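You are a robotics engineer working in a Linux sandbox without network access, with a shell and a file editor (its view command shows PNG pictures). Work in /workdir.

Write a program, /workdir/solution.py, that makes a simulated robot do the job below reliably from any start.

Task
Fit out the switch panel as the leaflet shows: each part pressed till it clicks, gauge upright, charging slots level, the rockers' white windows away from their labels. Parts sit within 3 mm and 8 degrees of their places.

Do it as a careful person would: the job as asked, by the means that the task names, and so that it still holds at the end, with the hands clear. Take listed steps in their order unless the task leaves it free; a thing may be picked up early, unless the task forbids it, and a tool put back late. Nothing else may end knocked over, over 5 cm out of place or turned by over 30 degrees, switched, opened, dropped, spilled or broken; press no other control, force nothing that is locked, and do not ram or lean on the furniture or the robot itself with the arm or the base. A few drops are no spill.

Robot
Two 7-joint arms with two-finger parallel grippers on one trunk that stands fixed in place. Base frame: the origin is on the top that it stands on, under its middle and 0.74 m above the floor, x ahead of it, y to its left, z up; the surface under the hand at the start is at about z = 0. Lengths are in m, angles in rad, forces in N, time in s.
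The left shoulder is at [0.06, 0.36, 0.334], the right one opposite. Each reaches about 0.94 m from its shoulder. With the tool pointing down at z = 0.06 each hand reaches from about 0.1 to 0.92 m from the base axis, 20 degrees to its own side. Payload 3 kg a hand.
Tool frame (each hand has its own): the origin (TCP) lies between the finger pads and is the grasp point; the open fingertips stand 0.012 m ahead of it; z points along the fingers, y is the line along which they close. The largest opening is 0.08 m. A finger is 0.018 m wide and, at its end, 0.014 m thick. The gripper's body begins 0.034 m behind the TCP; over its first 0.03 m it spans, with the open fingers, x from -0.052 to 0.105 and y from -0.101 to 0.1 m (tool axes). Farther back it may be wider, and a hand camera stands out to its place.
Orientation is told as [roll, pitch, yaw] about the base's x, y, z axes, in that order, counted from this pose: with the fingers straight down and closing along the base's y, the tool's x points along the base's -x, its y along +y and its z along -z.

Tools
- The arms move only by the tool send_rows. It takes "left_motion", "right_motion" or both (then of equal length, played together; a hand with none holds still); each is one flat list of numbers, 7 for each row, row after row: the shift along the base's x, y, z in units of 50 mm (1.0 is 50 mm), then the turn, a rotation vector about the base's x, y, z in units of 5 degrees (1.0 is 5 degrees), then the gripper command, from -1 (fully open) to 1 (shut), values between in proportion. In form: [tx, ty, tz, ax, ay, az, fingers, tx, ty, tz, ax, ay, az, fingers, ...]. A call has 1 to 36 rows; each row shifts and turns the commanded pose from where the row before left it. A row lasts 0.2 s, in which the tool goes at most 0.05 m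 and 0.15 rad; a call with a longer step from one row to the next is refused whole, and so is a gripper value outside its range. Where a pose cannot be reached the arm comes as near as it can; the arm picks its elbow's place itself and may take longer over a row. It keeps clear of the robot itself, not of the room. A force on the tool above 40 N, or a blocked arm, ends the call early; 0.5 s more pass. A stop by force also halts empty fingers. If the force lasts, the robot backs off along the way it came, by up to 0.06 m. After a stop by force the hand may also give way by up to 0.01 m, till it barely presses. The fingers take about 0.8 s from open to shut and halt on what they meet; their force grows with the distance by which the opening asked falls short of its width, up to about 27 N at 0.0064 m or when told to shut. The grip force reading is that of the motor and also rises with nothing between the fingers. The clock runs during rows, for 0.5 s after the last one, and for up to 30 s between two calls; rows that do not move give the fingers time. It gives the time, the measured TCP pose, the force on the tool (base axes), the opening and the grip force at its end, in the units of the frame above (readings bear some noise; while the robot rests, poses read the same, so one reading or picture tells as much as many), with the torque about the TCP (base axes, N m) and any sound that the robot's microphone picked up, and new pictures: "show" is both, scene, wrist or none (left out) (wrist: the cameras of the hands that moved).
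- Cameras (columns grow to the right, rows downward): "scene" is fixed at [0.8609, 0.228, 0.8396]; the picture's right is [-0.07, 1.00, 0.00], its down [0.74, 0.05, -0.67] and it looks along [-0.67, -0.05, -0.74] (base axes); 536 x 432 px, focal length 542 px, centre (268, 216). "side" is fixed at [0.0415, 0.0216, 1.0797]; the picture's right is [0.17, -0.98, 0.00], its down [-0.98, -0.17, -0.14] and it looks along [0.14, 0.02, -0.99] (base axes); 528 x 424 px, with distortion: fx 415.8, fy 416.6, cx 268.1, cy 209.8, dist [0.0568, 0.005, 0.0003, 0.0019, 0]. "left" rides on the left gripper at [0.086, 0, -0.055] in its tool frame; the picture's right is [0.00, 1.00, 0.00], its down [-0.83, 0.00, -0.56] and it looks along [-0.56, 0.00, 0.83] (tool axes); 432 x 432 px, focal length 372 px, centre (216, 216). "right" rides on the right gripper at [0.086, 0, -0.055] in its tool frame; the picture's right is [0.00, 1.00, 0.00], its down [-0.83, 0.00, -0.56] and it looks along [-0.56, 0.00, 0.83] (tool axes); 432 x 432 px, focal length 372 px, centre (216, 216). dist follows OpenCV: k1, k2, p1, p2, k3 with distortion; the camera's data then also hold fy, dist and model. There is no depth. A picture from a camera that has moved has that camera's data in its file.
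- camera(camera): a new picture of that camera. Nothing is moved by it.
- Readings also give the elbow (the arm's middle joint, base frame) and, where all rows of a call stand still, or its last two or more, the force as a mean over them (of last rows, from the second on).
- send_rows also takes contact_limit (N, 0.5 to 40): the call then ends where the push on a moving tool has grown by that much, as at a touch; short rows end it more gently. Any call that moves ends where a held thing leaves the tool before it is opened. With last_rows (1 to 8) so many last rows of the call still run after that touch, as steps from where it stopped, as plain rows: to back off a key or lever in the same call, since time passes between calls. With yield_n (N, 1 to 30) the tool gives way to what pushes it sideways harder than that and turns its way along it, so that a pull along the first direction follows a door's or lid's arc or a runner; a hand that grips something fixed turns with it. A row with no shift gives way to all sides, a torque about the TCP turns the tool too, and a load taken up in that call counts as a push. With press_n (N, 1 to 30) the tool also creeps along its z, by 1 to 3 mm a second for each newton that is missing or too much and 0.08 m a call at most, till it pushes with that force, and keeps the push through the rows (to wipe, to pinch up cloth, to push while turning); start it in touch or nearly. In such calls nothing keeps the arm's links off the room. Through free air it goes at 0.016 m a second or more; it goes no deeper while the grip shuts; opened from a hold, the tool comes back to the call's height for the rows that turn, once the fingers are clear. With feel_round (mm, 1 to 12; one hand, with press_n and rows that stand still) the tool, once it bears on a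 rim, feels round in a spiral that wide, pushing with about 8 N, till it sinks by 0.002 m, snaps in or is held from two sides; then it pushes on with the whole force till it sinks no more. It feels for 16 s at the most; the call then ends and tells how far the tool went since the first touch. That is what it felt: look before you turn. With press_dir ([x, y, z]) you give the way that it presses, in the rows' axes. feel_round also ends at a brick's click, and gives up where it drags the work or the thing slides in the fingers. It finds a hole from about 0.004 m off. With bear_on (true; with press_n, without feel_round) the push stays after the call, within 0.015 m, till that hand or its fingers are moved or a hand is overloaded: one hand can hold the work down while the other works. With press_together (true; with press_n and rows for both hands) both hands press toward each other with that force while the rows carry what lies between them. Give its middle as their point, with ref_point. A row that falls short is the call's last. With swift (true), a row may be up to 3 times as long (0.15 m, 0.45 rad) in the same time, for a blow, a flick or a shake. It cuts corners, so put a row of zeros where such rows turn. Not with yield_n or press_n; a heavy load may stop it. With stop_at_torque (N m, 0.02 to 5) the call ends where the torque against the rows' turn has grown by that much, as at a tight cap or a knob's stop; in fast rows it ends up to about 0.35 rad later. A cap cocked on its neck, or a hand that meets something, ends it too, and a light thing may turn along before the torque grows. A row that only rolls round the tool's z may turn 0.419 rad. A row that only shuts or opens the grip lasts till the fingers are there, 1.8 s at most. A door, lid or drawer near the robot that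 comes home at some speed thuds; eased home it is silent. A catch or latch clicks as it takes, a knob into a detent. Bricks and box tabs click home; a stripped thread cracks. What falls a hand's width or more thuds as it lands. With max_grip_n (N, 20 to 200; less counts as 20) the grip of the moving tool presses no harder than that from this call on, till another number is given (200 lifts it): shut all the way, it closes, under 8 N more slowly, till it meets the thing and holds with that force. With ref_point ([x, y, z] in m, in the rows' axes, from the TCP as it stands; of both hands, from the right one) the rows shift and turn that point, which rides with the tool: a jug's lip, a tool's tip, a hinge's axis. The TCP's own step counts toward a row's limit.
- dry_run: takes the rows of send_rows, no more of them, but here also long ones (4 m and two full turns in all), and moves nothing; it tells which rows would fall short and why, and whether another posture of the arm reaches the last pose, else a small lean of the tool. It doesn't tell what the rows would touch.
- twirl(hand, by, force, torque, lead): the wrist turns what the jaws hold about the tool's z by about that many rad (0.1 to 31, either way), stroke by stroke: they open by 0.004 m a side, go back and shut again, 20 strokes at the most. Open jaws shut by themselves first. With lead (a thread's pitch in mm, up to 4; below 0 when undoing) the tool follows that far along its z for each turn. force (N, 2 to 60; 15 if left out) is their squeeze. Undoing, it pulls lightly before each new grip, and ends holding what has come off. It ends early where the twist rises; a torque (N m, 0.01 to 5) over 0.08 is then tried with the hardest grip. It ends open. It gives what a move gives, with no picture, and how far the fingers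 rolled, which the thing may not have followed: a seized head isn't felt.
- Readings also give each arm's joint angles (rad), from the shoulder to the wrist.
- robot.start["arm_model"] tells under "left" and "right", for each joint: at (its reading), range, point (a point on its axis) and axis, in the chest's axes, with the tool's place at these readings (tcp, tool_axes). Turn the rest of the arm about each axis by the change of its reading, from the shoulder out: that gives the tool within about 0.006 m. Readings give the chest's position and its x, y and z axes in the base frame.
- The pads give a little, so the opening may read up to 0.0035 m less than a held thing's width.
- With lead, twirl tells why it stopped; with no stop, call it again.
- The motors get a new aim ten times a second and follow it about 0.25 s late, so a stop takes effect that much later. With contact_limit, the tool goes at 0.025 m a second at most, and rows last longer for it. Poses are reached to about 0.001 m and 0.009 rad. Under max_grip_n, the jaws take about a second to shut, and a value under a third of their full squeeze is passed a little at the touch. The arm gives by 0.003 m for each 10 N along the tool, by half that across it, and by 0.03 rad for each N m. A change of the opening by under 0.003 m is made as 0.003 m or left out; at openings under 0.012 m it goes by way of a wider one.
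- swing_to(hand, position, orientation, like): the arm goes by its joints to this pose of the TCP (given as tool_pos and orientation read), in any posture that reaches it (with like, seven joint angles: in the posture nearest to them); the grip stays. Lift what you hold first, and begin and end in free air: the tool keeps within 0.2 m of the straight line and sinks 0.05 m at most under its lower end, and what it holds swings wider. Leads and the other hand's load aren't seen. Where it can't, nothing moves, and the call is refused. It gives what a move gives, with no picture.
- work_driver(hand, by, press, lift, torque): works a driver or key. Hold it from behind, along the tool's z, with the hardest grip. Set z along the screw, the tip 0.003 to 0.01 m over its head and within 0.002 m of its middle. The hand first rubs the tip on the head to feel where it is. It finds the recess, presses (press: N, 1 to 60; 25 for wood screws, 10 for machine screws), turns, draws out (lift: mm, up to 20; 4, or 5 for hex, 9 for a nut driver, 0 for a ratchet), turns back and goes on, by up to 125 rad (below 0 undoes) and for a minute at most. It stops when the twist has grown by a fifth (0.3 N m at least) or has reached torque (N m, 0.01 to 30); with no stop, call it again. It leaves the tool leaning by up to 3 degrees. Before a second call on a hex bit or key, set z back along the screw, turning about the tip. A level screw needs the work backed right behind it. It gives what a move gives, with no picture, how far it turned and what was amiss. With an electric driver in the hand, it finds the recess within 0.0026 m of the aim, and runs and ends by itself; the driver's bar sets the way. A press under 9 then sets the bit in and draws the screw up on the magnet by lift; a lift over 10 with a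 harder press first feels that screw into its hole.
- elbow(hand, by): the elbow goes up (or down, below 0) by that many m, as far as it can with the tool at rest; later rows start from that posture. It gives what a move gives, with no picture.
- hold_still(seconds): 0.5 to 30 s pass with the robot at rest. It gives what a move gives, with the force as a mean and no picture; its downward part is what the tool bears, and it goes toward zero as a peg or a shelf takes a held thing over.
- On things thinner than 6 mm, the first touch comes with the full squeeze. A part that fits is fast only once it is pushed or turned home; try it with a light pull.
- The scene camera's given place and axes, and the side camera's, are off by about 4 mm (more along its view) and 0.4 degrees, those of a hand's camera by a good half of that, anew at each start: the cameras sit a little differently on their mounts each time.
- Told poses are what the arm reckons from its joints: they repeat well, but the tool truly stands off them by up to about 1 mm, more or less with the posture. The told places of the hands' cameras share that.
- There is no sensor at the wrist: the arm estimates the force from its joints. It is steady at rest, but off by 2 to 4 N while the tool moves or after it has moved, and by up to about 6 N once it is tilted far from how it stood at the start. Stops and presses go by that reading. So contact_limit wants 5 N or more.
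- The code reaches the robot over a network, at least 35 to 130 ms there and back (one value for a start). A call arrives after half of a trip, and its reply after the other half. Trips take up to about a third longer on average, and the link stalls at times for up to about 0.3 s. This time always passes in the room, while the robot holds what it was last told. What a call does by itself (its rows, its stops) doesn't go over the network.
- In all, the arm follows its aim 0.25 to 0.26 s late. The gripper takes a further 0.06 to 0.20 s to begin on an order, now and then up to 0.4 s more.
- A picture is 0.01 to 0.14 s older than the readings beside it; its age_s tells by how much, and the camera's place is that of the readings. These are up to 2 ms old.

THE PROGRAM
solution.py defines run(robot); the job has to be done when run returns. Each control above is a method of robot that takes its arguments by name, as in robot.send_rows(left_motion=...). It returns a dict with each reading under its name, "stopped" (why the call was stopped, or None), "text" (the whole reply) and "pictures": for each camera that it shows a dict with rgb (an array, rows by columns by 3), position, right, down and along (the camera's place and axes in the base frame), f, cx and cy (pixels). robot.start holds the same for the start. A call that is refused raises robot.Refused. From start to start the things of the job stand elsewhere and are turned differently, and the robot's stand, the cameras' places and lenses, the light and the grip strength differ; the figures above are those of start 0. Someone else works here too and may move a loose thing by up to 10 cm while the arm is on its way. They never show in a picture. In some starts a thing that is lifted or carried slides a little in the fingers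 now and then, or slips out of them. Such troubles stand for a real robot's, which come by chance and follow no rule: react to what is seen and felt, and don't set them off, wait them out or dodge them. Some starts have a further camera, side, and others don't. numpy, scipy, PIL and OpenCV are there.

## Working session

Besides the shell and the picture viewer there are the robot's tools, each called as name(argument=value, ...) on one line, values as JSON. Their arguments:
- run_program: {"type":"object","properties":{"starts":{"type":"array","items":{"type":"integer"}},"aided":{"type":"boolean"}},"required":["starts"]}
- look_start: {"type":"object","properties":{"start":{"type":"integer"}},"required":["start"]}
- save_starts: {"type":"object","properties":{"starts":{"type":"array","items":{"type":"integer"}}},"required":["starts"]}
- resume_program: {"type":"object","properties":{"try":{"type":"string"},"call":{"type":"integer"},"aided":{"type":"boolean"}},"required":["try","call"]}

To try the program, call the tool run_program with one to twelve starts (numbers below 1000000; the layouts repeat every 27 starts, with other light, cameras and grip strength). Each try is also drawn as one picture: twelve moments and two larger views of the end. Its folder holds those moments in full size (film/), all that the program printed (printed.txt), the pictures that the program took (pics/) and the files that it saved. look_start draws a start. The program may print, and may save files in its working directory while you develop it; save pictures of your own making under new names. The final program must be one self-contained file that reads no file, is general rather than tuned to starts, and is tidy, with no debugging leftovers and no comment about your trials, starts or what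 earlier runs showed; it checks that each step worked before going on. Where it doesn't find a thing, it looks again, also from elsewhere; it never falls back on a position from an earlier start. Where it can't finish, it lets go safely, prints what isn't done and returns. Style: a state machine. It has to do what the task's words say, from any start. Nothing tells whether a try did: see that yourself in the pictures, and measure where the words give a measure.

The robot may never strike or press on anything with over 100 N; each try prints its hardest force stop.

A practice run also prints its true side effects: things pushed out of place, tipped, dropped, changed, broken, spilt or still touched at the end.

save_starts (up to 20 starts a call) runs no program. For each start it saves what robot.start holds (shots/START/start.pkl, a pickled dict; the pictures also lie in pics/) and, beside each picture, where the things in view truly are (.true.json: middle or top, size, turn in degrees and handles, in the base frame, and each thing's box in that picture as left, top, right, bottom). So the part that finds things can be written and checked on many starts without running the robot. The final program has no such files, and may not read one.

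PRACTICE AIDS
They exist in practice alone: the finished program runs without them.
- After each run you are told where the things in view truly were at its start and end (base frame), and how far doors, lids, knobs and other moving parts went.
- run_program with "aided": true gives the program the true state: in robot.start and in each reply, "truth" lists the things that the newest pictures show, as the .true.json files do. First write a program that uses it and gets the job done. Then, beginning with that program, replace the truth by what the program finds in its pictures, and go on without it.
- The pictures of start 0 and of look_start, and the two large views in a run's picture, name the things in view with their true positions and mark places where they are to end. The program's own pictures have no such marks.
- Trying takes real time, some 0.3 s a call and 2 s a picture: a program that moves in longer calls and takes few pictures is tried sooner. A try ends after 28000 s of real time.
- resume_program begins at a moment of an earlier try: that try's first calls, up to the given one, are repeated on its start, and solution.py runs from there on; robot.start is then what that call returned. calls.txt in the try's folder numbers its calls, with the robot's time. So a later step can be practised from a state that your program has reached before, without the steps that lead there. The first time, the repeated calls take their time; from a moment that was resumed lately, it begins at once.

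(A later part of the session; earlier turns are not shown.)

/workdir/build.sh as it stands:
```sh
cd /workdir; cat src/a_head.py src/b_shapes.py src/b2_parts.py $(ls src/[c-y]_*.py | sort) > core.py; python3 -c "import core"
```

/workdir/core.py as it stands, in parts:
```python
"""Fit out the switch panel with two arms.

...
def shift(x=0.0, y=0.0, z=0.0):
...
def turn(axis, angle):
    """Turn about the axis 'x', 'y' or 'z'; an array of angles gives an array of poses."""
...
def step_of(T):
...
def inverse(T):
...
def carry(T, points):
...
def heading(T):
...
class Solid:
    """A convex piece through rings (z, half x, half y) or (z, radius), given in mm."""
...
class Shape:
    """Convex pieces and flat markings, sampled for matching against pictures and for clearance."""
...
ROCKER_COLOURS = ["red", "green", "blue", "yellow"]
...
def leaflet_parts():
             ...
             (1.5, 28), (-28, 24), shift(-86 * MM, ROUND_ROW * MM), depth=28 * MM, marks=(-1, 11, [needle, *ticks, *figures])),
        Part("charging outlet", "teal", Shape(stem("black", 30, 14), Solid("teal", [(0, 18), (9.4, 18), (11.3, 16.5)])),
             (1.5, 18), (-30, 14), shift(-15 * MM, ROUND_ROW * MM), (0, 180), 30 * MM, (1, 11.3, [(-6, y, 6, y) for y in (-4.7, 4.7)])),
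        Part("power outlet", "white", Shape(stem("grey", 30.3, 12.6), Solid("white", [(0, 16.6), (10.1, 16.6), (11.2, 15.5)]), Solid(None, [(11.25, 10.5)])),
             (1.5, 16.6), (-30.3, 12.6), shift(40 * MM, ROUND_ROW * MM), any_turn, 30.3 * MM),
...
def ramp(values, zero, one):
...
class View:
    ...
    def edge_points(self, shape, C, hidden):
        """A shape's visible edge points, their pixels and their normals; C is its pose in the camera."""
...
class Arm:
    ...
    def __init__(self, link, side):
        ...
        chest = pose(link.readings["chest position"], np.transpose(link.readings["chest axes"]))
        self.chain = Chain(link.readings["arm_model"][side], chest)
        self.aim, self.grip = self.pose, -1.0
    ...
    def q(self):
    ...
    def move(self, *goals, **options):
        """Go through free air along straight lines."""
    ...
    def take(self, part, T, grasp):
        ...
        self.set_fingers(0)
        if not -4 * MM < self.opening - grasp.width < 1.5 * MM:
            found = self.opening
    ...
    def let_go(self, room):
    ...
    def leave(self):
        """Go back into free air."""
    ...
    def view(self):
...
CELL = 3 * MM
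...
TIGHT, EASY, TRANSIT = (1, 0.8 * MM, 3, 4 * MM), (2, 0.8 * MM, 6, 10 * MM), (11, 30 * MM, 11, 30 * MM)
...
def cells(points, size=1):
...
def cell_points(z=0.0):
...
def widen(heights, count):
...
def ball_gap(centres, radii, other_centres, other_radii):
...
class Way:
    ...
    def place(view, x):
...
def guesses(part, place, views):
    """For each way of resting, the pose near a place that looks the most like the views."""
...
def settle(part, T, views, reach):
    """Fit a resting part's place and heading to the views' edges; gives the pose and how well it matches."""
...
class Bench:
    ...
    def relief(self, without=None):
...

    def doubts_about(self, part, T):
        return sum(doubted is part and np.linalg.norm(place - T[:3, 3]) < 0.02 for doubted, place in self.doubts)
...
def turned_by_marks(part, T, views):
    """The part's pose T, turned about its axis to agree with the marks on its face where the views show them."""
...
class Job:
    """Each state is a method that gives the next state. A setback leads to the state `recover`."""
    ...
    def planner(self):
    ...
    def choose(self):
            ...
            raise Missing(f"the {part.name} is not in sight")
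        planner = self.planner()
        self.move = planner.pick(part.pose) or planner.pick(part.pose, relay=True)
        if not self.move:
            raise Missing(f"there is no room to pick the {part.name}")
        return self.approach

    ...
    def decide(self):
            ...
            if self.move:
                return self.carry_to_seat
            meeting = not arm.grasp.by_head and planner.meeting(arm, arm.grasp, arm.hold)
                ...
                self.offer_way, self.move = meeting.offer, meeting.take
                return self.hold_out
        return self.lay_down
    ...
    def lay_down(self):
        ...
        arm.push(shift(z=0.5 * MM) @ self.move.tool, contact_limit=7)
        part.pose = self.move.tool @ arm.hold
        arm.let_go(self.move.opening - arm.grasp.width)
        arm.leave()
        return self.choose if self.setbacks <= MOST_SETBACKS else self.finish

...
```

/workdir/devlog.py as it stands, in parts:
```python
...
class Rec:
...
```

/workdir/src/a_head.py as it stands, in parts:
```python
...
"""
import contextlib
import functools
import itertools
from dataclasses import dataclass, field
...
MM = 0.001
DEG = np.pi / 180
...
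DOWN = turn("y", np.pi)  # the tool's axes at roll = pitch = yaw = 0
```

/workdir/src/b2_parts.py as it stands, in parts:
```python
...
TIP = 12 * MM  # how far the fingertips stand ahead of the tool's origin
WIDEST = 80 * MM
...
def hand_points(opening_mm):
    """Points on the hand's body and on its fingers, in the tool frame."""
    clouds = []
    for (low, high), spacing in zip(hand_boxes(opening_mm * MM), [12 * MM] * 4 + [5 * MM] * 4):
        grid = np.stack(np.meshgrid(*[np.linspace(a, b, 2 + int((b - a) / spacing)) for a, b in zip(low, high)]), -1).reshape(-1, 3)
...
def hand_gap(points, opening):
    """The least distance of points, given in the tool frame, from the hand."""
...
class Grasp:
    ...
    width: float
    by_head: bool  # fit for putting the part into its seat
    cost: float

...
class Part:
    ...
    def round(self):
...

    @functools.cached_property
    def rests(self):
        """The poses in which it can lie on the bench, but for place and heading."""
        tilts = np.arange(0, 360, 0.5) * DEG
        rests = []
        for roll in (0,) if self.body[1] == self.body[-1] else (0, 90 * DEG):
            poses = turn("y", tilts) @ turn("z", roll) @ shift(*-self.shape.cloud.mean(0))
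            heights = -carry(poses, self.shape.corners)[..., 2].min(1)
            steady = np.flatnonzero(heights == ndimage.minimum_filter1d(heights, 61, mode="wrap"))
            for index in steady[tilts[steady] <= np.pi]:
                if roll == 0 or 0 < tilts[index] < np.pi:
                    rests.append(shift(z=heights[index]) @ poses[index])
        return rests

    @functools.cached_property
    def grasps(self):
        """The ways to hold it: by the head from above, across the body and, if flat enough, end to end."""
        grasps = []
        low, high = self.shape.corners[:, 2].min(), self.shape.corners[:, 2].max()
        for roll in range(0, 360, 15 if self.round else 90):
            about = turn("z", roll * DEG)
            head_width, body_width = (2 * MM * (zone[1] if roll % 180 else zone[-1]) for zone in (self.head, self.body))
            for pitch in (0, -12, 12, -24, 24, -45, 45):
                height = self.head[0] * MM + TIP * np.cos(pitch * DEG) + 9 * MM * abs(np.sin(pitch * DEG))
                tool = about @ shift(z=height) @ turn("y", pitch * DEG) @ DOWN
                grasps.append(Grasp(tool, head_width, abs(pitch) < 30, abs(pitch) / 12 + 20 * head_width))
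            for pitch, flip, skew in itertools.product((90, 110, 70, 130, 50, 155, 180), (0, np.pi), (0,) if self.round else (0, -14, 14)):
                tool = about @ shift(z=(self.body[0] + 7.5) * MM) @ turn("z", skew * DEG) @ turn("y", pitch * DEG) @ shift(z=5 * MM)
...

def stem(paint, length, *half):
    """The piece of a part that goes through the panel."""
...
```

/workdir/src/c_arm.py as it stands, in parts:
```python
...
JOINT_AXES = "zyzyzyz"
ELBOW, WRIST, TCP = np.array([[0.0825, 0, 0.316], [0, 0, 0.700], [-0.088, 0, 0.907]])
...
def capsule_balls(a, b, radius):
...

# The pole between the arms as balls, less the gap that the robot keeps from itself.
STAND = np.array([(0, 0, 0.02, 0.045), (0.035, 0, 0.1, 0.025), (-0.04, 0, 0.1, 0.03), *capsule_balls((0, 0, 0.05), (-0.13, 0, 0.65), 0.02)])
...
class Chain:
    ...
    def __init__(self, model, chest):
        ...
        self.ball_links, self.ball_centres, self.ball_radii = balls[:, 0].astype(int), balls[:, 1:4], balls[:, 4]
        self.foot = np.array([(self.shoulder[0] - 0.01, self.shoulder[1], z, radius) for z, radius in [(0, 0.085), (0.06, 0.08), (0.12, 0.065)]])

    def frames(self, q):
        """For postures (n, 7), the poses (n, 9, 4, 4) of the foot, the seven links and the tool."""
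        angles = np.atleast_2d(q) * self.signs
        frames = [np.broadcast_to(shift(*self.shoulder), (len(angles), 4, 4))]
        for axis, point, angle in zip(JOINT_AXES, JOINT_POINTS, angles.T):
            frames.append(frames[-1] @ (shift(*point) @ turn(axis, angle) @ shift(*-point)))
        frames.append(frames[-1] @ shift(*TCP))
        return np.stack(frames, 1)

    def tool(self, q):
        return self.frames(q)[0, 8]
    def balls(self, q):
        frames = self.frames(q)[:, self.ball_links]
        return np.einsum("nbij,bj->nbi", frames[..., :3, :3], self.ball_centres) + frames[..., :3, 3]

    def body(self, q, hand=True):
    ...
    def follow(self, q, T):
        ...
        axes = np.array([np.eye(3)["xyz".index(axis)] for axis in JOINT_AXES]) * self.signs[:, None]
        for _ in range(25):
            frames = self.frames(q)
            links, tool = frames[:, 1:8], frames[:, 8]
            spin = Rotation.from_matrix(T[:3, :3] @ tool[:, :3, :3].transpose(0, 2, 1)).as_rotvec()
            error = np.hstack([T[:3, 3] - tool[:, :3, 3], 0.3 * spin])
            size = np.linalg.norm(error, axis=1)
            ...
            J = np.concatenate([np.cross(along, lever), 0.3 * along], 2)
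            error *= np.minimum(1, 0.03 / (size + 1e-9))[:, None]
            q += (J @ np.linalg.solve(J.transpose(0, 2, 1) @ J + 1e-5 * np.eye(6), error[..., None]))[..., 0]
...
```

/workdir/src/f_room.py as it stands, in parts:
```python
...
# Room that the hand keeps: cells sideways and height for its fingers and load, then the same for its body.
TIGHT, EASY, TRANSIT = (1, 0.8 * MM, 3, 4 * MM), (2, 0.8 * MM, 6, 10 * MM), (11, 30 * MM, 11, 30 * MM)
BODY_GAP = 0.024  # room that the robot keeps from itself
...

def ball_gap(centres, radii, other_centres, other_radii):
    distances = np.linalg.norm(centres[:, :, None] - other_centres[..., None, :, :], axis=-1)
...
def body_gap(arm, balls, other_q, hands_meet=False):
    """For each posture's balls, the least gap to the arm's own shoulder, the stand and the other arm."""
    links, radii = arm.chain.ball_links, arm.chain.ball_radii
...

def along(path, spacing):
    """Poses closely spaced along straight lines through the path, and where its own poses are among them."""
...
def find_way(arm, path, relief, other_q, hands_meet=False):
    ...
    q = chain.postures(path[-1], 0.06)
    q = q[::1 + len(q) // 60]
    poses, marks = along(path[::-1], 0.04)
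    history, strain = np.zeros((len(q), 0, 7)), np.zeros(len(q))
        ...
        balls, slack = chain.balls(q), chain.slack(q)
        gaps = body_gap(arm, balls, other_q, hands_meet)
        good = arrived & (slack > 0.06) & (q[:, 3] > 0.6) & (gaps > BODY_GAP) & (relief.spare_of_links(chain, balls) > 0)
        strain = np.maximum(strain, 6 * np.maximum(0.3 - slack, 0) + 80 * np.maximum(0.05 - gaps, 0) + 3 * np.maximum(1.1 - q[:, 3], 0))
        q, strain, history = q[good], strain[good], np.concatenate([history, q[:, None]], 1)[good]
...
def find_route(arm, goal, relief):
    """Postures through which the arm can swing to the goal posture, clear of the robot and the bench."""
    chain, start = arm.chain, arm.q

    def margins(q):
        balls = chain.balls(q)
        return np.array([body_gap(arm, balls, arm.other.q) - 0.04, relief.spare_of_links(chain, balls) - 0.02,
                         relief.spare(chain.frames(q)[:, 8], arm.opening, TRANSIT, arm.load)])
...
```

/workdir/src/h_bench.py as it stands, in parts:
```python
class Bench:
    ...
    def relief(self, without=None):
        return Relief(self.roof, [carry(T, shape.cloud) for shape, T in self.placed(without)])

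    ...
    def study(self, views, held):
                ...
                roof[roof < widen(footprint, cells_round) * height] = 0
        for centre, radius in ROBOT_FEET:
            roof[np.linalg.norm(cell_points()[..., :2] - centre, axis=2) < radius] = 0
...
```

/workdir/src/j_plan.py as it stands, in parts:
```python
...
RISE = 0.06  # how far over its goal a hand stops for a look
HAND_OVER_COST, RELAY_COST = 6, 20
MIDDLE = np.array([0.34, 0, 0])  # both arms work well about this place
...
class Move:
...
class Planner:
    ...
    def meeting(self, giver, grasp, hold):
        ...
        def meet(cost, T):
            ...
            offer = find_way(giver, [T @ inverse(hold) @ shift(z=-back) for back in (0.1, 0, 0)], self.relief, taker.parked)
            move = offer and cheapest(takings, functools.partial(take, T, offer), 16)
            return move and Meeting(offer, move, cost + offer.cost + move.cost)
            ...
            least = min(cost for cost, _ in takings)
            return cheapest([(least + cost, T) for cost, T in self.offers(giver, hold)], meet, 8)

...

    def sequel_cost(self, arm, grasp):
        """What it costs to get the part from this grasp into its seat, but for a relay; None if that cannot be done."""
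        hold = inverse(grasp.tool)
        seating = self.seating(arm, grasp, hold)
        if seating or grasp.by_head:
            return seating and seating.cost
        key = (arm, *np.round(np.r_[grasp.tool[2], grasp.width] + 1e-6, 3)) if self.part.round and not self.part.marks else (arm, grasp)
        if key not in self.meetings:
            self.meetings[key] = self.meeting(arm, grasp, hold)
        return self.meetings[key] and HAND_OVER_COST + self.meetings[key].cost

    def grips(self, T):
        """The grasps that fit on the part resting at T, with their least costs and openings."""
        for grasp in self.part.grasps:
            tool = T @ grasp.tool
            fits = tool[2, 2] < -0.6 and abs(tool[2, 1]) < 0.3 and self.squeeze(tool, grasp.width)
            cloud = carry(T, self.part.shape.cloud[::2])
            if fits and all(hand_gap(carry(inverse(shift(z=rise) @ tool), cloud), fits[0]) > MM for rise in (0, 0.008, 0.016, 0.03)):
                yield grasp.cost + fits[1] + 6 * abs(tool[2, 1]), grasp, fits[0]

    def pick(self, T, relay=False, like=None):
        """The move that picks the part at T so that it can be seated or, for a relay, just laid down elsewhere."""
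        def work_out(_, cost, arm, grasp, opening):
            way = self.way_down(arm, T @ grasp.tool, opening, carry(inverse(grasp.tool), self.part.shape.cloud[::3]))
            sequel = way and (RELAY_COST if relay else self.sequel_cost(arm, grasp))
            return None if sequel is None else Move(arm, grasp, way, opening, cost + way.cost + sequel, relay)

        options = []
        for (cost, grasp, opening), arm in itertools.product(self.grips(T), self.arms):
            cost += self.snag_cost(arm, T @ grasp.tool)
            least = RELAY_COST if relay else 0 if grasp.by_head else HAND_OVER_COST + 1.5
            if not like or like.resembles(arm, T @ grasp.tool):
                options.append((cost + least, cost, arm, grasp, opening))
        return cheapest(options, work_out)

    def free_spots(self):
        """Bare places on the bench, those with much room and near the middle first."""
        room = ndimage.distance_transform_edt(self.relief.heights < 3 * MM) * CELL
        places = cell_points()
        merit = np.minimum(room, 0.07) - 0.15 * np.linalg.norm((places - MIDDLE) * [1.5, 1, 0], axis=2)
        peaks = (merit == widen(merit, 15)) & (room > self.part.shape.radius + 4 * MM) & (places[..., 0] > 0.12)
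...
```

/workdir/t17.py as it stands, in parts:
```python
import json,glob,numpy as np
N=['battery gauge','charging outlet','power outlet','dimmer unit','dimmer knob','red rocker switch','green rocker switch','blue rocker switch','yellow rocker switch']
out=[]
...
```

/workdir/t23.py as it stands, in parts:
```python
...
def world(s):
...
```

View /workdir/v/a.png

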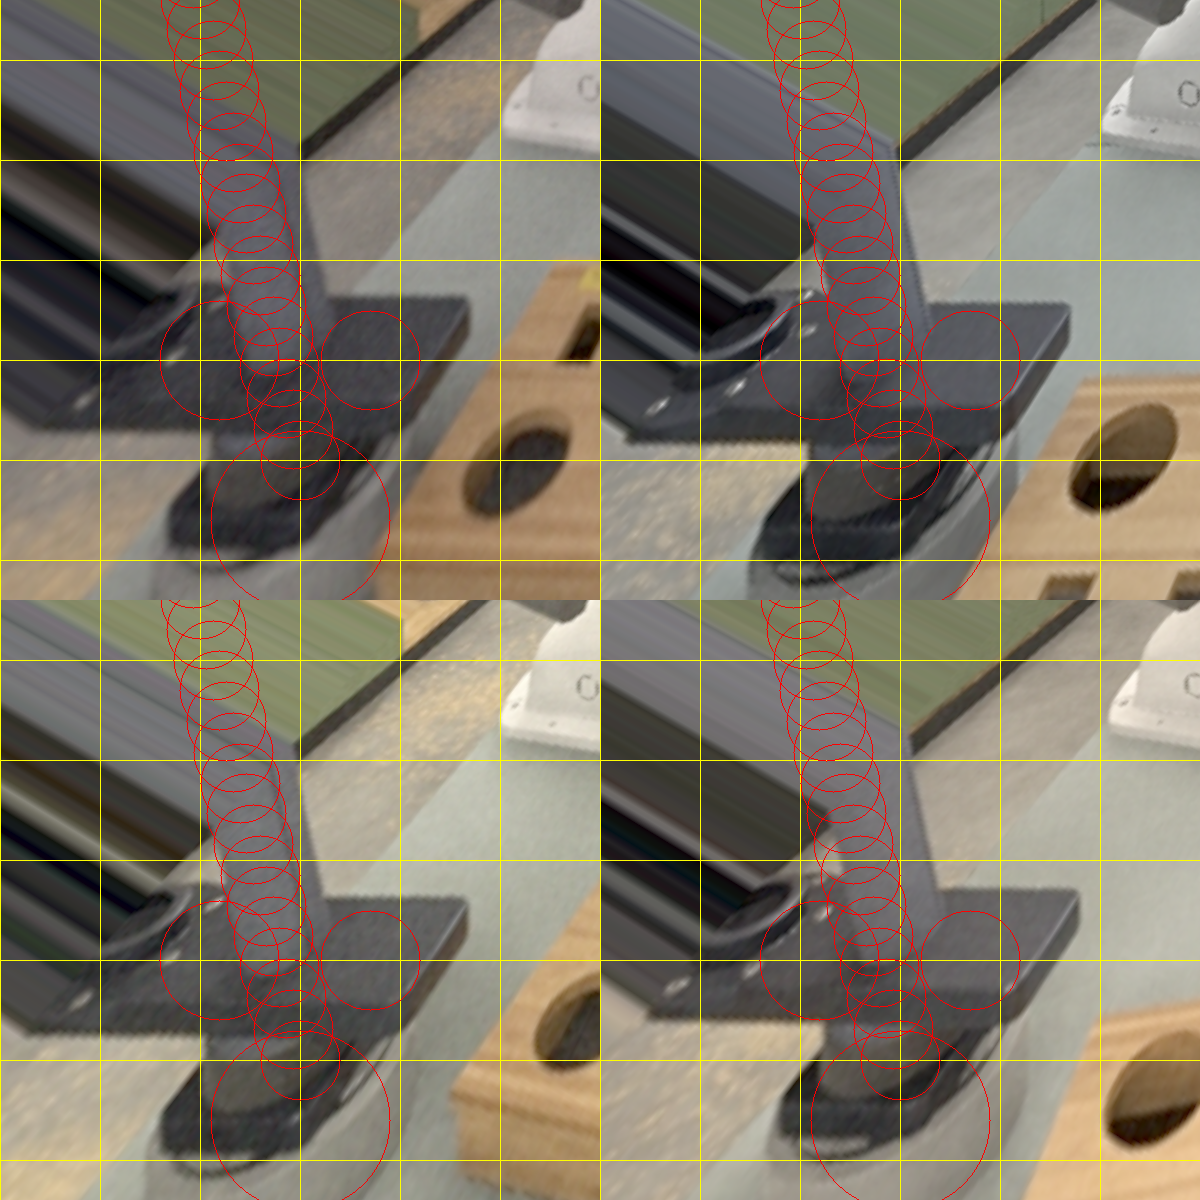

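```bash
cd /workdir && export OPENBLAS_NUM_THREADS=1 && python3 - <<'E'
import re
def sub(f,a,b,cnt=1):
    s=open(f).read(); assert a in s,(f,a[:50]); open(f,'w').write(s.replace(a,b,cnt))
s=open('src/b2_parts.py').read()
a=s.index('    @functools.cached_property\n    def grasps'); b=s.index('def stem(')
s=s[:a]+'''    @functools.cached_property
    def grasps(self):
        """The proper ways to hold it: by the head from above, and across the body."""
        grasps = []
        for roll in range(0, 360, 10 if self.round else 90):
            about = turn("z", roll * DEG)
            head_width, body_width = (2 * MM * (zone[1] if roll % 180 else zone[-1]) for zone in (self.head, self.body))
            for pitch in np.array([0, -9, 9, -18, 18, -27, 27]) * DEG:
                height = self.head[0] * MM + TIP * np.cos(pitch) + 9 * MM * abs(np.sin(pitch))
                grasps.append(Grasp(about @ shift(z=height) @ turn("y", pitch) @ DOWN, head_width, "head", 5 * abs(pitch) + 20 * head_width))
            for pitch, flip in itertools.product(np.array([82, 70, 94, 106, 118, 130, 160, 180]) * DEG, (0, np.pi)):
                tool = about @ shift(z=(self.body[0] + 7.5) * MM) @ turn("y", pitch) @ shift(z=(8 if self.round else 10) * MM)
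                grasps.append(Grasp(tool @ DOWN @ turn("z", flip), body_width, "body", 1.5 * abs(pitch - 85 * DEG)))
        return [grasp for grasp in grasps if hand_gap(carry(inverse(grasp.tool), self.shape.cloud), grasp.width + 3 * MM) > 0.3 * MM]

    def rough_grasp(self, tool):
        """The grasp that the fingers get if they shut at about this pose, or None if they would glance off."""
        x, y, z = carry(inverse(tool), self.shape.cloud).T
        sure, possible = ((abs(x) < 8.5 * MM + more) & (z < TIP - 1.5 * MM + more) for more in (-2 * MM, 2 * MM))
        if sure.sum() > 20 and z.min() > -28 * MM:
            low, high = y[possible].min(), y[possible].max()
            slope = max(y[sure].min() - low, high - y[sure].max()) / (4 * MM)
            if slope < 0.55 and high - low < WIDEST - 10 * MM:
                return Grasp(tool @ shift(y=(low + high) / 2), high - low, "rough", 5 * slope)


'''+s[b:]
s=s.replace('''    by_head: bool  # fit for putting the part into its seat
''','''    kind: str  # "head": fit for seating the part, "body": for handing it over, "rough": only for shifting it on the bench
''')
s=s.replace("[12 * MM] * 4 + [5 * MM] * 4","[10 * MM] * 4 + [5 * MM] * 4")
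s=s.replace('''    """Points on the hand's body and on its fingers, in the tool frame."""''','''    """Points on the hand's body and on its fingers, in the tool frame."""''')
open('src/b2_parts.py','w').write(s)

s=open('src/c_arm.py').read()
a=s.index('# The pole between'); b=s.index('ROBOT_FEET')
s=s[:a]+'''# The post between the arms as balls, less the gap that the robot keeps from itself, and its low parts as a shape.
POST = np.array([(0, 0, 0.02, 0.03), *capsule_balls((0, 0, 0.1), (-0.1, 0, 0.65), 0.015)])
POST_FOOT = Shape(Solid(None, [(0, 55), (35, 55)]), Solid(None, [(0, 90, 26), (105, 90, 26)], (-23, 0)))
'''+s[b:]
open('src/c_arm.py','w').write(s)
s=open('src/f_room.py').read().replace('STAND','POST')
s=s.replace("(1, 0.8 * MM, 3, 4 * MM), (2, 0.8 * MM, 6, 10 * MM)","(1, 0.8 * MM, 2, 2.5 * MM), (2, 0.8 * MM, 5, 8 * MM)")
s=s.replace("80 * np.maximum(0.05 - gaps, 0)","np.interp(gaps, [BODY_GAP, 0.033, 0.05], [6, 1, 0])")
s=s.replace("the stand and","the post and")
open('src/f_room.py','w').write(s)
sub('src/h_bench.py',"[carry(T, shape.cloud) for shape, T in self.placed(without)])","[POST_FOOT.cloud] + [carry(T, shape.cloud) for shape, T in self.placed(without)])")
E
grep -n "by_head\|relay" src/*.py
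```

```text
src/j_plan.py:16:    relay: bool = False  # the part is picked only to be laid down elsewhere
src/j_plan.py:90:        for angle in self.part.turns if grasp.by_head else ():
src/j_plan.py:101:            if grasp.by_head:
src/j_plan.py:148:        """What it costs to get the part from this grasp into its seat, but for a relay; None if that cannot be done."""
src/j_plan.py:151:        if seating or grasp.by_head:
src/j_plan.py:167:    def pick(self, T, relay=False, like=None):
src/j_plan.py:168:        """The move that picks the part at T so that it can be seated or, for a relay, just laid down elsewhere."""
src/j_plan.py:171:            sequel = way and (RELAY_COST if relay else self.sequel_cost(arm, grasp))
src/j_plan.py:172:            return None if sequel is None else Move(arm, grasp, way, opening, cost + way.cost + sequel, relay)
src/j_plan.py:177:            least = RELAY_COST if relay else 0 if grasp.by_head else HAND_OVER_COST + 1.5
src/k_job.py:133:        self.move = planner.pick(part.pose) or planner.pick(part.pose, relay=True)
src/k_job.py:154:        move = self.planner().pick(part.pose, self.move.relay, like=self.move)
src/k_job.py:180:            meeting = not arm.grasp.by_head and planner.meeting(arm, arm.grasp, arm.hold)
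```

```bash
cd /workdir && export OPENBLAS_NUM_THREADS=1 && python3 - <<'E'
def sub(f,a,b,cnt=1):
    s=open(f).read(); assert a in s,(f,a[:50]); open(f,'w').write(s.replace(a,b,cnt))
f='src/j_plan.py'
sub(f,"    relay: bool = False  # the part is picked only to be laid down elsewhere\n","")
sub(f,"HAND_OVER_COST, RELAY_COST = 6, 20","HAND_OVER_COST = 6")
sub(f,"if grasp.by_head else ():",'if grasp.kind == "head" else ():')
sub(f,"            if grasp.by_head:",'            if grasp.kind == "head":')
s=open(f).read(); a=s.index('    def sequel_cost')
s=s[:a]+'''    def sequel_cost(self, arm, grasp):
        """What it costs to get the part from this grasp into its seat; None if that cannot be done."""
        hold = inverse(grasp.tool)
        if grasp.kind == "head":
            seating = self.seating(arm, grasp, hold)
            return seating and seating.cost
        key = (arm, *np.round(np.r_[grasp.tool[2], grasp.width] + 1e-6, 3)) if self.part.round and not self.part.marks else (arm, grasp)
        if key not in self.meetings:
            self.meetings[key] = self.meeting(arm, grasp, hold)
        return self.meetings[key] and HAND_OVER_COST + self.meetings[key].cost

    def reach_for(self, T, grasp, like):
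        """The moves, one for each arm that can, which put the open fingers round the part resting at T."""
        tool, cloud = T @ grasp.tool, self.part.shape.cloud
        fits = self.squeeze(tool, grasp.width)
        if fits and all(hand_gap(carry(inverse(shift(z=rise) @ tool) @ T, cloud[::2]), fits[0]) > 1.5 * MM for rise in (0, 0.007, 0.015, 0.03)):
            for arm in self.arms:
                way = (not like or like.resembles(arm, tool)) and self.way_down(arm, tool, fits[0], carry(inverse(grasp.tool), cloud[::3]))
                if way:
                    yield Move(arm, grasp, way, fits[0], grasp.cost + fits[1] + way.cost + self.snag_cost(arm, tool))

    def hopeful(self, tools, like):
        """Which tool poses pass a quick test of the hand against the bench and the robot's fixed parts."""
        chain = self.arms[0].chain
        fixed, hand = np.vstack([POST] + [arm.chain.foot for arm in self.arms]), chain.ball_links == 8
        body = carry(tools, hand_points(0)[0][::13])
        keep = np.flatnonzero((body[..., 2] > self.relief.widened(TIGHT[2])[cells(body)]).all(1) & (tools[:, 2, 2] < -0.45))
        keep = keep[ball_gap(carry(tools[keep], chain.ball_centres[hand]), chain.ball_radii[hand], fixed[:, :3], fixed[:, 3]) > BODY_GAP]
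        return [index for index in keep if not like or like.resembles(like.arm, tools[index])]

    def pick(self, T, like=None, tries=80):
        """The move that picks the part at T so that it can be seated, or None."""
        def work_out(least, grasp):
            moves = [(move, self.sequel_cost(move.arm, grasp)) for move in self.reach_for(T, grasp, like)]
            moves = [dataclasses.replace(move, cost=move.cost + least - grasp.cost + sequel) for move, sequel in moves if sequel is not None]
            return min(moves, key=lambda move: move.cost, default=None)

        tools = T @ np.array([grasp.tool for grasp in self.part.grasps])
        options = [(self.part.grasps[index], abs(tools[index, 2, 1])) for index in self.hopeful(tools, like)]
        return cheapest([(grasp.cost + 6 * roll + HAND_OVER_COST * (grasp.kind == "body"), grasp) for grasp, roll in options if roll < 0.3], work_out, tries)

    def rough_pick(self, T, like=None):
        """A move that gets hold of the part at T somehow, to shift it on the bench; or None."""
        def work_out(least, tool):
            grasp = self.part.rough_grasp(inverse(T) @ tool)
            moves = [dataclasses.replace(move, cost=move.cost + least) for move in self.reach_for(T, grasp, like)] if grasp else []
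            return min(moves, key=lambda move: move.cost, default=None)

        middle = carry(T, self.part.shape.middle)
        yaw, pitch, roll, aside, rise = np.random.default_rng(0).triangular(-1, 0, 1, (5, 40000))
        pitch, roll = np.where(pitch < 0, 35, 70) * DEG * pitch, 30 * DEG * roll
        tools = turn("z", 10 * np.pi * yaw) @ turn("y", pitch) @ turn("x", roll) @ DOWN
        tools[:, :3, 3] = middle + 12 * MM * aside[:, None] * tools[:, :3, 0]
        tools[:, 2, 3] += 0.7 * (carry(T, self.part.shape.corners)[:, 2].max() - middle[2]) + 12 * MM * rise
        costs = abs(pitch) / (25 * DEG) + abs(roll) / (7 * DEG) + 2 * abs(aside) + abs(rise)
        return cheapest([(costs[index], tools[index]) for index in self.hopeful(tools, like)], work_out, 400)

    def free_spots(self):
        """Bare places on the bench, those with much room and near the middle first."""
        room, airy = (ndimage.distance_transform_edt(self.relief.widened(1) < height) * CELL for height in (3 * MM, 50 * MM))
        places = cell_points()
        merit = np.minimum(room, 0.055) + 0.4 * np.minimum(airy, 0.12) - 0.12 * np.linalg.norm((places - MIDDLE) * [1.5, 1, 0], axis=2)
        for centre, radius in ROBOT_FEET:
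            merit -= 0.5 * np.maximum(radius + 0.1 - np.linalg.norm(places[..., :2] - centre, axis=2), 0)
        peaks = (merit == widen(merit, 12)) & (room > self.part.shape.radius + 4 * MM) & (places[..., 0] > 0.12)
        return places[peaks][np.argsort(-merit[peaks])[:8]]

    def laying(self, arm, grasp, hold):
        """The move that lays the held part down, if possible where it can be picked for seating; or None."""
        spins = turn("z", np.arange(0, 360, 5 if self.part.round else 90) * DEG)
        rests = np.concatenate([rest @ spins[::1 if self.part.body[1] == self.part.body[-1] else 2] for rest in self.part.rests])
        rest, load = min(rests, key=lambda rest: (rest @ inverse(hold))[2, 2]), carry(hold, self.part.shape.cloud[::3])
        moves = []
        for rank, spot in enumerate(self.free_spots()):
            for T in shift(*spot) @ turn("z", np.arange(0, 360, 30) * DEG) @ rest:
                tool = T @ inverse(hold)
                fits = self.squeeze(shift(z=2 * MM) @ tool, grasp.width)
                way = fits and self.way_down(arm, tool, fits[0], load)
                if way:
                    sequel = self.pick(T, tries=0)
                    cost = rank + fits[1] + way.cost + self.snag_cost(arm, tool) + (sequel.cost if sequel else 100)
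                    moves.append(Move(arm, grasp, way, fits[0], cost))
            if any(move.cost < 16 + 2 * rank for move in moves):
                break
        return min(moves, key=lambda move: move.cost, default=None)


'''
open(f,'w').write(s)
sub('src/a_head.py',"import contextlib\n","import contextlib\nimport dataclasses\n")
sub('src/b2_parts.py',"5 * slope)","5 * slope + 3 * ramp(TIP - z[sure].min(), 9 * MM, 4 * MM))")
sub('src/c_arm.py',"[(0, 0.085), (0.06, 0.08), (0.12, 0.065)]])","[(0, 0.085), (0.06, 0.08), (0.12, 0.065)]]\n                             + [(*self.shoulder[:2], z, 0.058) for z in (0.17, 0.22, 0.28, 0.33)])")
sub(f,"return self.meetings[key] and HAND_OVER_COST + self.meetings[key].cost","return self.meetings[key] and self.meetings[key].cost")
E
sh build.sh; cat > t23b.py <<'E'
from t23 import *
for s in [int(a) for a in sys.argv[1:] if a.isdigit()]:
    b,A=world(s); out=[]
    for p in b.parts:
        if p.pose is None: out.append(p.name[:3]+' MISSING'); continue
        t=time.time(); pl=Planner(b,A,p,[]); m=pl.pick(p.pose) or pl.rough_pick(p.pose); extra=''
        if m and m.grasp.kind=='rough':
            l=pl.laying(m.arm,m.grasp,inverse(m.grasp.tool)); extra=f'>{l.cost:.0f}' if l else '>NOLAY'
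        out.append(f'{p.name[:3]} '+(f'{m.arm.side[0]}{m.grasp.kind[0].upper()} {m.cost:.0f}' if m else 'NONE')+extra+f' {time.time()-t:.0f}s'); p.seated=True
    print(s,' | '.join(out),flush=True)
E
(timeout 550 python3 t23b.py $(seq 27 39) > v/o1.txt 2>&1 & timeout 550 python3 t23b.py $(seq 40 51) 53 > v/o2.txt 2>&1; wait); cat v/o1.txt v/o2.txt
```

```text
27 gau lR 1>3 30s | cha lH 1 1s | pow lB 13 36s | dim lB 16 12s | kno rH 1 8s | red rR 1>14 16s | gre lR 1>10 9s | blu rR 1>12 38s | yel rR 2>100 32s
28 gau lH 5 4s | cha lH 4 4s | pow rR 6>11 14s | dim lR 0>15 11s | kno lH 1 2s | red rB 10 36s | gre lR 1>11 23s | blu rB 9 43s | yel rR 1>17 21s
29 gau NONE 2s | cha rH 1 3s | pow lR 1>11 29s | dim lR 1>14 12s | kno lR 10>4 5s | red rB 18 3s | gre lB 14 17s | blu rR 1>11 20s | yel rB 20 10s
40 gau lH 1 2s | cha rH 2 3s | pow lB 12 44s | dim rR 1>15 10s | kno lR 7>7 14s | red lR 4>17 23s | gre rB 10 41s | blu rB 15 8s | yel rR 1>17 17s
41 gau lH 1 1s | cha lH 1 1s | pow lB 15 11s | dim NONE 2s | kno lH 1 1s | red rB 17 4s | gre rR 2>16 50s | blu rR 0>11 14s | yel rR 0>16 18s
42 gau lH 4 4s | cha lH 1 3s | pow rB 15 23s | dim lR 9>15 12s | kno lH 2 5s | red rR 1>13 10s | gre rB 10 12s | blu lB 12 9s | yel rB 12 12s
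43 gau rH 1 1s | cha lH 1 1s | pow lR 6>NOLAY 9s | dim lR 8>16 11s | kno lH 1 2s | red rR 1>13 7s | gre rR 4>11 13s | blu rB 9 29s | yel lB 13 12s
44 gau lH 7 2s | cha rH 1 1s | pow lB 11 27s | dim lB 15 5s | kno lR 5>4 2s | red lB 19 4s | gre rR 7>14 14s | blu rR 2>11 16s | yel lR 10>19 16s
```

```bash
cd /workdir && export OPENBLAS_NUM_THREADS=1 && cat > t32.py <<'E'
from t23 import *
import cProfile,pstats
b,A=world(28)
for p in b.parts[:5]: p.seated=True
def go():
    for p in b.parts[5:7]:
        t=time.time(); pl=Planner(b,A,p,[]); m=pl.pick(p.pose) or pl.rough_pick(p.pose); print(m.grasp.kind,m.cost,time.time()-t)
        if m.grasp.kind=='rough': print(pl.laying(m.arm,m.grasp,inverse(m.grasp.tool)).cost,time.time()-t)
        p.seated=True
cProfile.run('go()','v/prof'); pstats.Stats('v/prof').sort_stats('cumtime').print_stats(32)
E
python3 t32.py | cut -c1-150 | grep -v "^$" | head -48
```

```text
body 9.576885262885769 29.147294998168945
rough 1.2883626085496347 9.63285493850708
10.612248954390472 17.42818808555603
Tue Dec 29 15:05:59 2026    v/prof
         14418525 function calls (14417406 primitive calls) in 46.575 seconds
   Ordered by: cumulative time
   List reduced from 303 to 32 due to restriction <32>
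   ncalls  tottime  percall  cumtime  percall filename:lineno(function)
        1    0.000    0.000   46.576   46.576 {built-in method builtins.exec}
        1    0.000    0.000   46.576   46.576 <string>:1(<module>)
        1    0.000    0.000   46.576   46.576 /workdir/t32.py:5(go)
   369/12    0.007    0.000   45.232    3.769 /workdir/core.py:1320(cheapest)
     1128    0.250    0.000   43.825    0.039 /workdir/core.py:943(find_way)
       11    0.000    0.000   36.633    3.330 /workdir/core.py:1463(pick)
       29    0.000    0.000   36.554    1.260 /workdir/core.py:1465(work_out)
       56    0.000    0.000   34.850    0.622 /workdir/core.py:1433(sequel_cost)
       26    0.002    0.000   34.848    1.340 /workdir/core.py:1402(meeting)
      160    0.004    0.000   34.210    0.214 /workdir/core.py:1415(meet)
     5884    0.417    0.000   30.862    0.005 /workdir/core.py:912(body_gap)
    23548   11.198    0.000   29.610    0.001 /workdir/core.py:907(ball_gap)
     1052    0.020    0.000   26.639    0.025 /workdir/core.py:1408(take)
   235940   16.086    0.000   16.086    0.000 {method 'reduce' of 'numpy.ufunc' objects}
      317    0.008    0.000   11.903    0.038 /workdir/core.py:1348(way_down)
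      401    0.003    0.000   10.357    0.026 /workdir/core.py:1444(reach_for)
        1    0.013    0.013    9.593    9.593 /workdir/core.py:1474(rough_pick)
      132    0.002    0.000    8.673    0.066 /workdir/core.py:1476(work_out)
     5884    1.379    0.000    8.498    0.001 /workdir/core.py:457(follow)
        1    0.000    0.000    7.795    7.795 /workdir/core.py:1500(laying)
    29710    1.895    0.000    6.353    0.000 /workdir/core.py:410(frames)
    11768    0.218    0.000    3.694    0.000 /workdir/core.py:422(balls)
   223355    1.250    0.000    2.902    0.000 /workdir/core.py:43(turn)
    38140    1.731    0.000    1.731    0.000 {built-in method numpy._core._multiarray_umath.c_einsum}
      188    0.001    0.000    1.520    0.008 /workdir/core.py:1405(<lambda>)
      188    0.002    0.000    1.515    0.008 /workdir/core.py:1366(seating)
      118    0.002    0.000    1.452    0.012 /workdir/core.py:1368(work_out)
     5884    0.066    0.000    1.306    0.000 /workdir/core.py:426(body)
```

```bash
cd /workdir && export OPENBLAS_NUM_THREADS=1 && python3 - <<'E'
def sub(f,a,b,cnt=1):
    s=open(f).read(); assert a in s,(f,a[:50]); open(f,'w').write(s.replace(a,b,cnt))
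s=open('src/f_room.py').read(); a=s.index('def ball_gap'); b=s.index('def along')
s=s[:a]+'''def ball_gap(centres, radii, others, other_radii):
    """For each set of centres (n, balls, 3), the least gap between its balls and the other balls, 0.06 at most."""
    if others.ndim == 2 and len(centres):
        near = ((others > centres.min((0, 1)) - 0.2) & (others < centres.max((0, 1)) + 0.2)).all(1)
        others, other_radii = others[near], other_radii[near]
    centres, others = centres.astype(np.float32), others.astype(np.float32)
    squares = (centres ** 2).sum(2)[..., None] + (others ** 2).sum(-1)[..., None, :] - 2 * centres @ np.swapaxes(others, -1, -2)
    return ((np.sqrt(abs(squares)) - other_radii.astype(np.float32)).min(2, initial=1) - radii).min(1, initial=0.06)


def body_gap(arm, balls, other):
    """For each posture's balls, the least gap to the arm's own shoulder, the post and the balls of the other arm."""
    links, radii = arm.chain.ball_links, arm.chain.ball_radii
    around = np.vstack([other, POST])
    return np.min([ball_gap(balls[:, links >= 5], radii[links >= 5], balls[:, links <= 2], radii[links <= 2]),
                   ball_gap(balls[:, links >= 5], radii[links >= 5], arm.chain.foot[:, :3], arm.chain.foot[:, 3]),
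                   ball_gap(balls[:, links >= 3], radii[links >= 3], around[:, :3], around[:, 3])], 0)


'''+s[b:]
s=s.replace("    q = q[::1 + len(q) // 60]\n","    q, other = q[::1 + len(q) // 40], arm.other.chain.body(other_q, hand=not hands_meet)\n")
s=s.replace("gaps = body_gap(arm, balls, other_q, hands_meet)","gaps = body_gap(arm, balls, other)")
s=s.replace("body_gap(arm, balls, arm.other.q) - 0.04","body_gap(arm, balls, other) - 0.04").replace("chain, start = arm.chain, arm.q\n","chain, start, other = arm.chain, arm.q, arm.other.balls()\n")
open('src/f_room.py','w').write(s)
sub('src/c_arm.py','''        angles = np.atleast_2d(q) * self.signs
        frames = [np.broadcast_to(shift(*self.shoulder), (len(angles), 4, 4))]
        for axis, point, angle in zip(JOINT_AXES, JOINT_POINTS, angles.T):
            frames.append(frames[-1] @ (shift(*point) @ turn(axis, angle) @ shift(*-point)))
        frames.append(frames[-1] @ shift(*TCP))
        return np.stack(frames, 1)
''','''        angles = np.atleast_2d(q) * self.signs
        frames = np.empty((len(angles), 9, 4, 4))
        frames[:, 0], frames[:, 1:8:2], frames[:, 2:8:2], frames[:, 8] = shift(*self.shoulder), turn("z", angles[:, ::2]), turn("y", angles[:, 1::2]), shift(*TCP)
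        frames[:, 1:8, :3, 3] = JOINT_POINTS - (frames[:, 1:8, :3, :3] @ JOINT_POINTS[..., None])[..., 0]
        for link in range(1, 9):
            frames[:, link] = frames[:, link - 1] @ frames[:, link]
        return frames
''')
sub('src/c_arm.py','''        frames = self.frames(q)[:, self.ball_links]
        return np.einsum("nbij,bj->nbi", frames[..., :3, :3], self.ball_centres) + frames[..., :3, 3]
''','''        frames = self.frames(q)
        return np.concatenate([carry(frames[:, link], self.ball_centres[self.ball_links == link]) for link in range(1, 9)], 1)
''')
sub('src/c_arm.py','''            spin = Rotation.from_matrix(T[:3, :3] @ tool[:, :3, :3].transpose(0, 2, 1)).as_rotvec()
''','''            rest = T[:3, :3] @ tool[:, :3, :3].transpose(0, 2, 1)
            spin = (rest[:, [2, 0, 1], [1, 2, 0]] - rest[:, [1, 2, 0], [2, 0, 1]]) / 2
''')
sub('src/c_arm.py',"np.minimum(1, 0.03 / (size + 1e-9))","np.minimum(1, 0.045 / (size + 1e-9))")
sub('src/c_arm.py',"for _ in range(25):","for _ in range(8):")
f='src/j_plan.py'
sub(f,"like=None, tries=80):\n        \"\"\"The move that picks","like=None, tries=16):\n        \"\"\"The move that picks")
sub(f,"work_out, 400)","work_out, 60)")
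sub(f,"functools.partial(take, T, offer), 16)","functools.partial(take, T, offer), 8)")
sub(f,"meet, 8)","meet, 6)")
E
sh build.sh; python3 t32.py | cut -c1-150 | grep -v "^$" | head -30
```

```text
body 9.576724941421643 5.49480128288269
rough 1.480137636971433 2.1274383068084717
10.564051501463132 4.469304800033569
Tue Dec 29 15:06:38 2026    v/prof
         4388065 function calls (4387565 primitive calls) in 9.964 seconds
   Ordered by: cumulative time
   List reduced from 303 to 32 due to restriction <32>
   ncalls  tottime  percall  cumtime  percall filename:lineno(function)
        1    0.000    0.000    9.964    9.964 {built-in method builtins.exec}
        1    0.000    0.000    9.964    9.964 <string>:1(<module>)
        1    0.001    0.001    9.964    9.964 /workdir/t32.py:5(go)
   299/15    0.005    0.000    9.255    0.617 /workdir/core.py:1324(cheapest)
      732    0.142    0.000    7.808    0.011 /workdir/core.py:947(find_way)
       14    0.001    0.000    7.685    0.549 /workdir/core.py:1467(pick)
       35    0.001    0.000    7.590    0.217 /workdir/core.py:1469(work_out)
       68    0.001    0.000    6.863    0.101 /workdir/core.py:1437(sequel_cost)
       26    0.003    0.000    6.861    0.264 /workdir/core.py:1406(meeting)
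      120    0.004    0.000    6.202    0.052 /workdir/core.py:1419(meet)
      648    0.013    0.000    4.869    0.008 /workdir/core.py:1412(take)
     3679    0.540    0.000    2.864    0.001 /workdir/core.py:458(follow)
      211    0.007    0.000    2.784    0.013 /workdir/core.py:1352(way_down)
     3679    0.189    0.000    2.675    0.001 /workdir/core.py:919(body_gap)
    11052    0.948    0.000    2.431    0.000 /workdir/core.py:909(ball_gap)
      240    0.003    0.000    2.374    0.010 /workdir/core.py:1448(reach_for)
        1    0.000    0.000    2.342    2.342 /workdir/core.py:1504(laying)
        1    0.020    0.020    2.076    2.076 /workdir/core.py:1478(rough_pick)
   139132    1.725    0.000    1.725    0.000 {method 'reduce' of 'numpy.ufunc' objects}
       60    0.001    0.000    1.660    0.028 /workdir/core.py:1480(work_out)
    15237    0.696    0.000    1.509    0.000 /workdir/core.py:410(frames)
    43458    0.024    0.000    0.944    0.000 {method 'min' of 'numpy.ndarray' objects}
```

```bash
cd /workdir && export OPENBLAS_NUM_THREADS=1 && python3 - <<'E'
def sub(f,a,b,cnt=1):
    s=open(f).read(); assert a in s,(f,a[:50]); open(f,'w').write(s.replace(a,b,cnt))
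f='src/k_job.py'
sub(f,"planner.pick(part.pose) or planner.pick(part.pose, relay=True)","planner.pick(part.pose) or planner.rough_pick(part.pose)")
sub(f,"        move = self.planner().pick(part.pose, self.move.relay, like=self.move)\n","""        planner = self.planner()
        move = (planner.rough_pick if self.move.grasp.kind == "rough" else planner.pick)(part.pose, like=self.move)
""")
sub(f,"not arm.grasp.by_head and planner",'arm.grasp.kind == "body" and planner')
sub(f,"""        part.pose = self.move.tool @ arm.hold
        arm.let_go(self.move.opening - arm.grasp.width)
        arm.leave()
        return""","""        laid = self.move.tool @ arm.hold
        arm.let_go(self.move.opening - arm.grasp.width)
        views = []
        for rise in 0.07, 0.12:
            arm.move(shift(z=rise) @ self.move.tool)
            views.append(arm.view())
        arm.way_out = arm.way_out[-1:]
        arm.leave()
        self.bench.find_again(part, laid[:3, 3] * [1, 1, 0], views)
        return""")
sub('src/h_bench.py',"    def doubts_about",'''    def find_again(self, part, place, views):
        """Find a part that has just been let go near a place."""
        T, match = max([settle(part, T, views, 6) for _, T in guesses(part, place, views)], key=lambda option: option[1])
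        part.pose, part.marks_read = T if match > 0.45 else None, False
        part.pose = part.pose if part.pose is None else turned_by_marks(part, T, views)

    def doubts_about''')
sub('src/e_motion.py',"if not -4 * MM < self.opening - grasp.width < 1.5 * MM:",'if not -(0.45 * grasp.width if grasp.kind == "rough" else 4 * MM) < self.opening - grasp.width < 1.5 * MM:')
E
sh build.sh
cat > devrun.py <<'E'
"""development harness: logs states, fits and truth; can resume from a saved state"""
import os
os.environ['OPENBLAS_NUM_THREADS']='1'
import core,pickle,time,traceback,sys
from core import *
from devlog import Rec
NAMES={'gauge':'battery gauge','charging outlet':'charging outlet','power outlet':'power outlet','dimmer':'dimmer unit','knob':'dimmer knob',**{c+' rocker':c+' rocker switch' for c in ROCKER_COLOURS}}
def overlay(view,shape,Ts,hidden=None,sc=2):
    im=cv2.resize(view.rgb[:,:,::-1].astype(np.uint8),None,fx=sc,fy=sc,interpolation=cv2.INTER_CUBIC)
    for T,col in zip(Ts,[(0,255,0),(0,0,255),(255,255,0)]):
        _,uv,_=view.edge_points(shape,inverse(view.pose)@T,hidden or (lambda p:np.zeros(len(p),bool)))
        for u in uv: cv2.circle(im,tuple(np.round((u+0.5)*sc-0.5).astype(int).tolist()),1,col,-1)
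    return im
def run(robot,stop=None):
    rec=Rec(robot); log=open('trace.txt','w'); os.makedirs('st',exist_ok=True); os.makedirs('fit',exist_ok=True)
    def say(*a): print(*a,file=log,flush=True)
    job=Job(rec) if 'arm_model' in robot.start and robot.start.get('clock',0)<0.01 else None; state=job and job.raise_hands
    if job is None:
        path=open('/workdir/resume.txt').read().split()
        job,name=pickle.load(open(path[0],'rb')); job.link.robot=rec; job.link.readings.update(robot.start); state=getattr(job,path[1] if len(path)>1 else name); rec.n=int(path[0].split('/')[-1][:4])
    fit0=core.fit; cur=['']
    def fit(shape,T,view,frame,sigmas,hidden):
        R,m=fit0(shape,T,view,frame,sigmas,hidden); part=next((p for p in job.bench.parts if p.shape is shape),None); name=part.name if part else 'panel'
        t=next((t for t in job.link.readings.get('truth') or [] if t['name']==NAMES.get(name,'switch panel')),None); e=''
        if t: e=f" truth-err {((carry(R,shape.middle)-t['centre'])*1e3).round(1)} tilt {np.arccos(R[2,2].clip(-1,1))/DEG:.0f}/{t['tilt']} yaw {heading(R)/DEG:.0f}/{t['yaw']}"
        d=step_of(inverse(frame)@R@inverse(T)@frame)
        say(f"      fit {name[:6]} m {m:.2f} moved {(d[:3]*1e3).round(1)} {(d[3:]/DEG).round(1)}{e}")
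        cv2.imwrite(f'fit/{rec.n:04d}_{cur[0]}_{name[:3]}.jpg',overlay(view,shape,[R],hidden))
        return R,m
    core.fit=fit
    t0=time.time()
    while state:
        cur[0]=state.__name__
        job.link.robot=None
        for p in job.bench.parts: p.shape.aspects={}
        pickle.dump((job,cur[0]),open(f'st/{rec.n:04d}_{cur[0]}.pkl','wb')); job.link.robot=rec
        m=job.move
        say(f"{rec.n} t={job.link.readings['clock']:.0f}/{time.time()-t0:.0f} {cur[0]} [{job.part.name}]"+(f" {m.arm.side} {m.grasp.kind} {m.cost:.1f}" if m and cur[0] in('approach','hold_out','carry_to_seat','pick') else ''))
        if stop and stop(job,cur[0]): break
        try: state=state()
        except Setback as e:
            job.trouble,state=e,job.recover; say('   !!',e)
        except Exception:
            say(traceback.format_exc()); traceback.print_exc(); break
E
cat > solution.py <<'E'
import sys
sys.path.insert(0,'/workdir')
import devrun
def run(robot):
    devrun.run(robot,stop=lambda job,name: job.setbacks>3)
E
```

```text
(no output)
```

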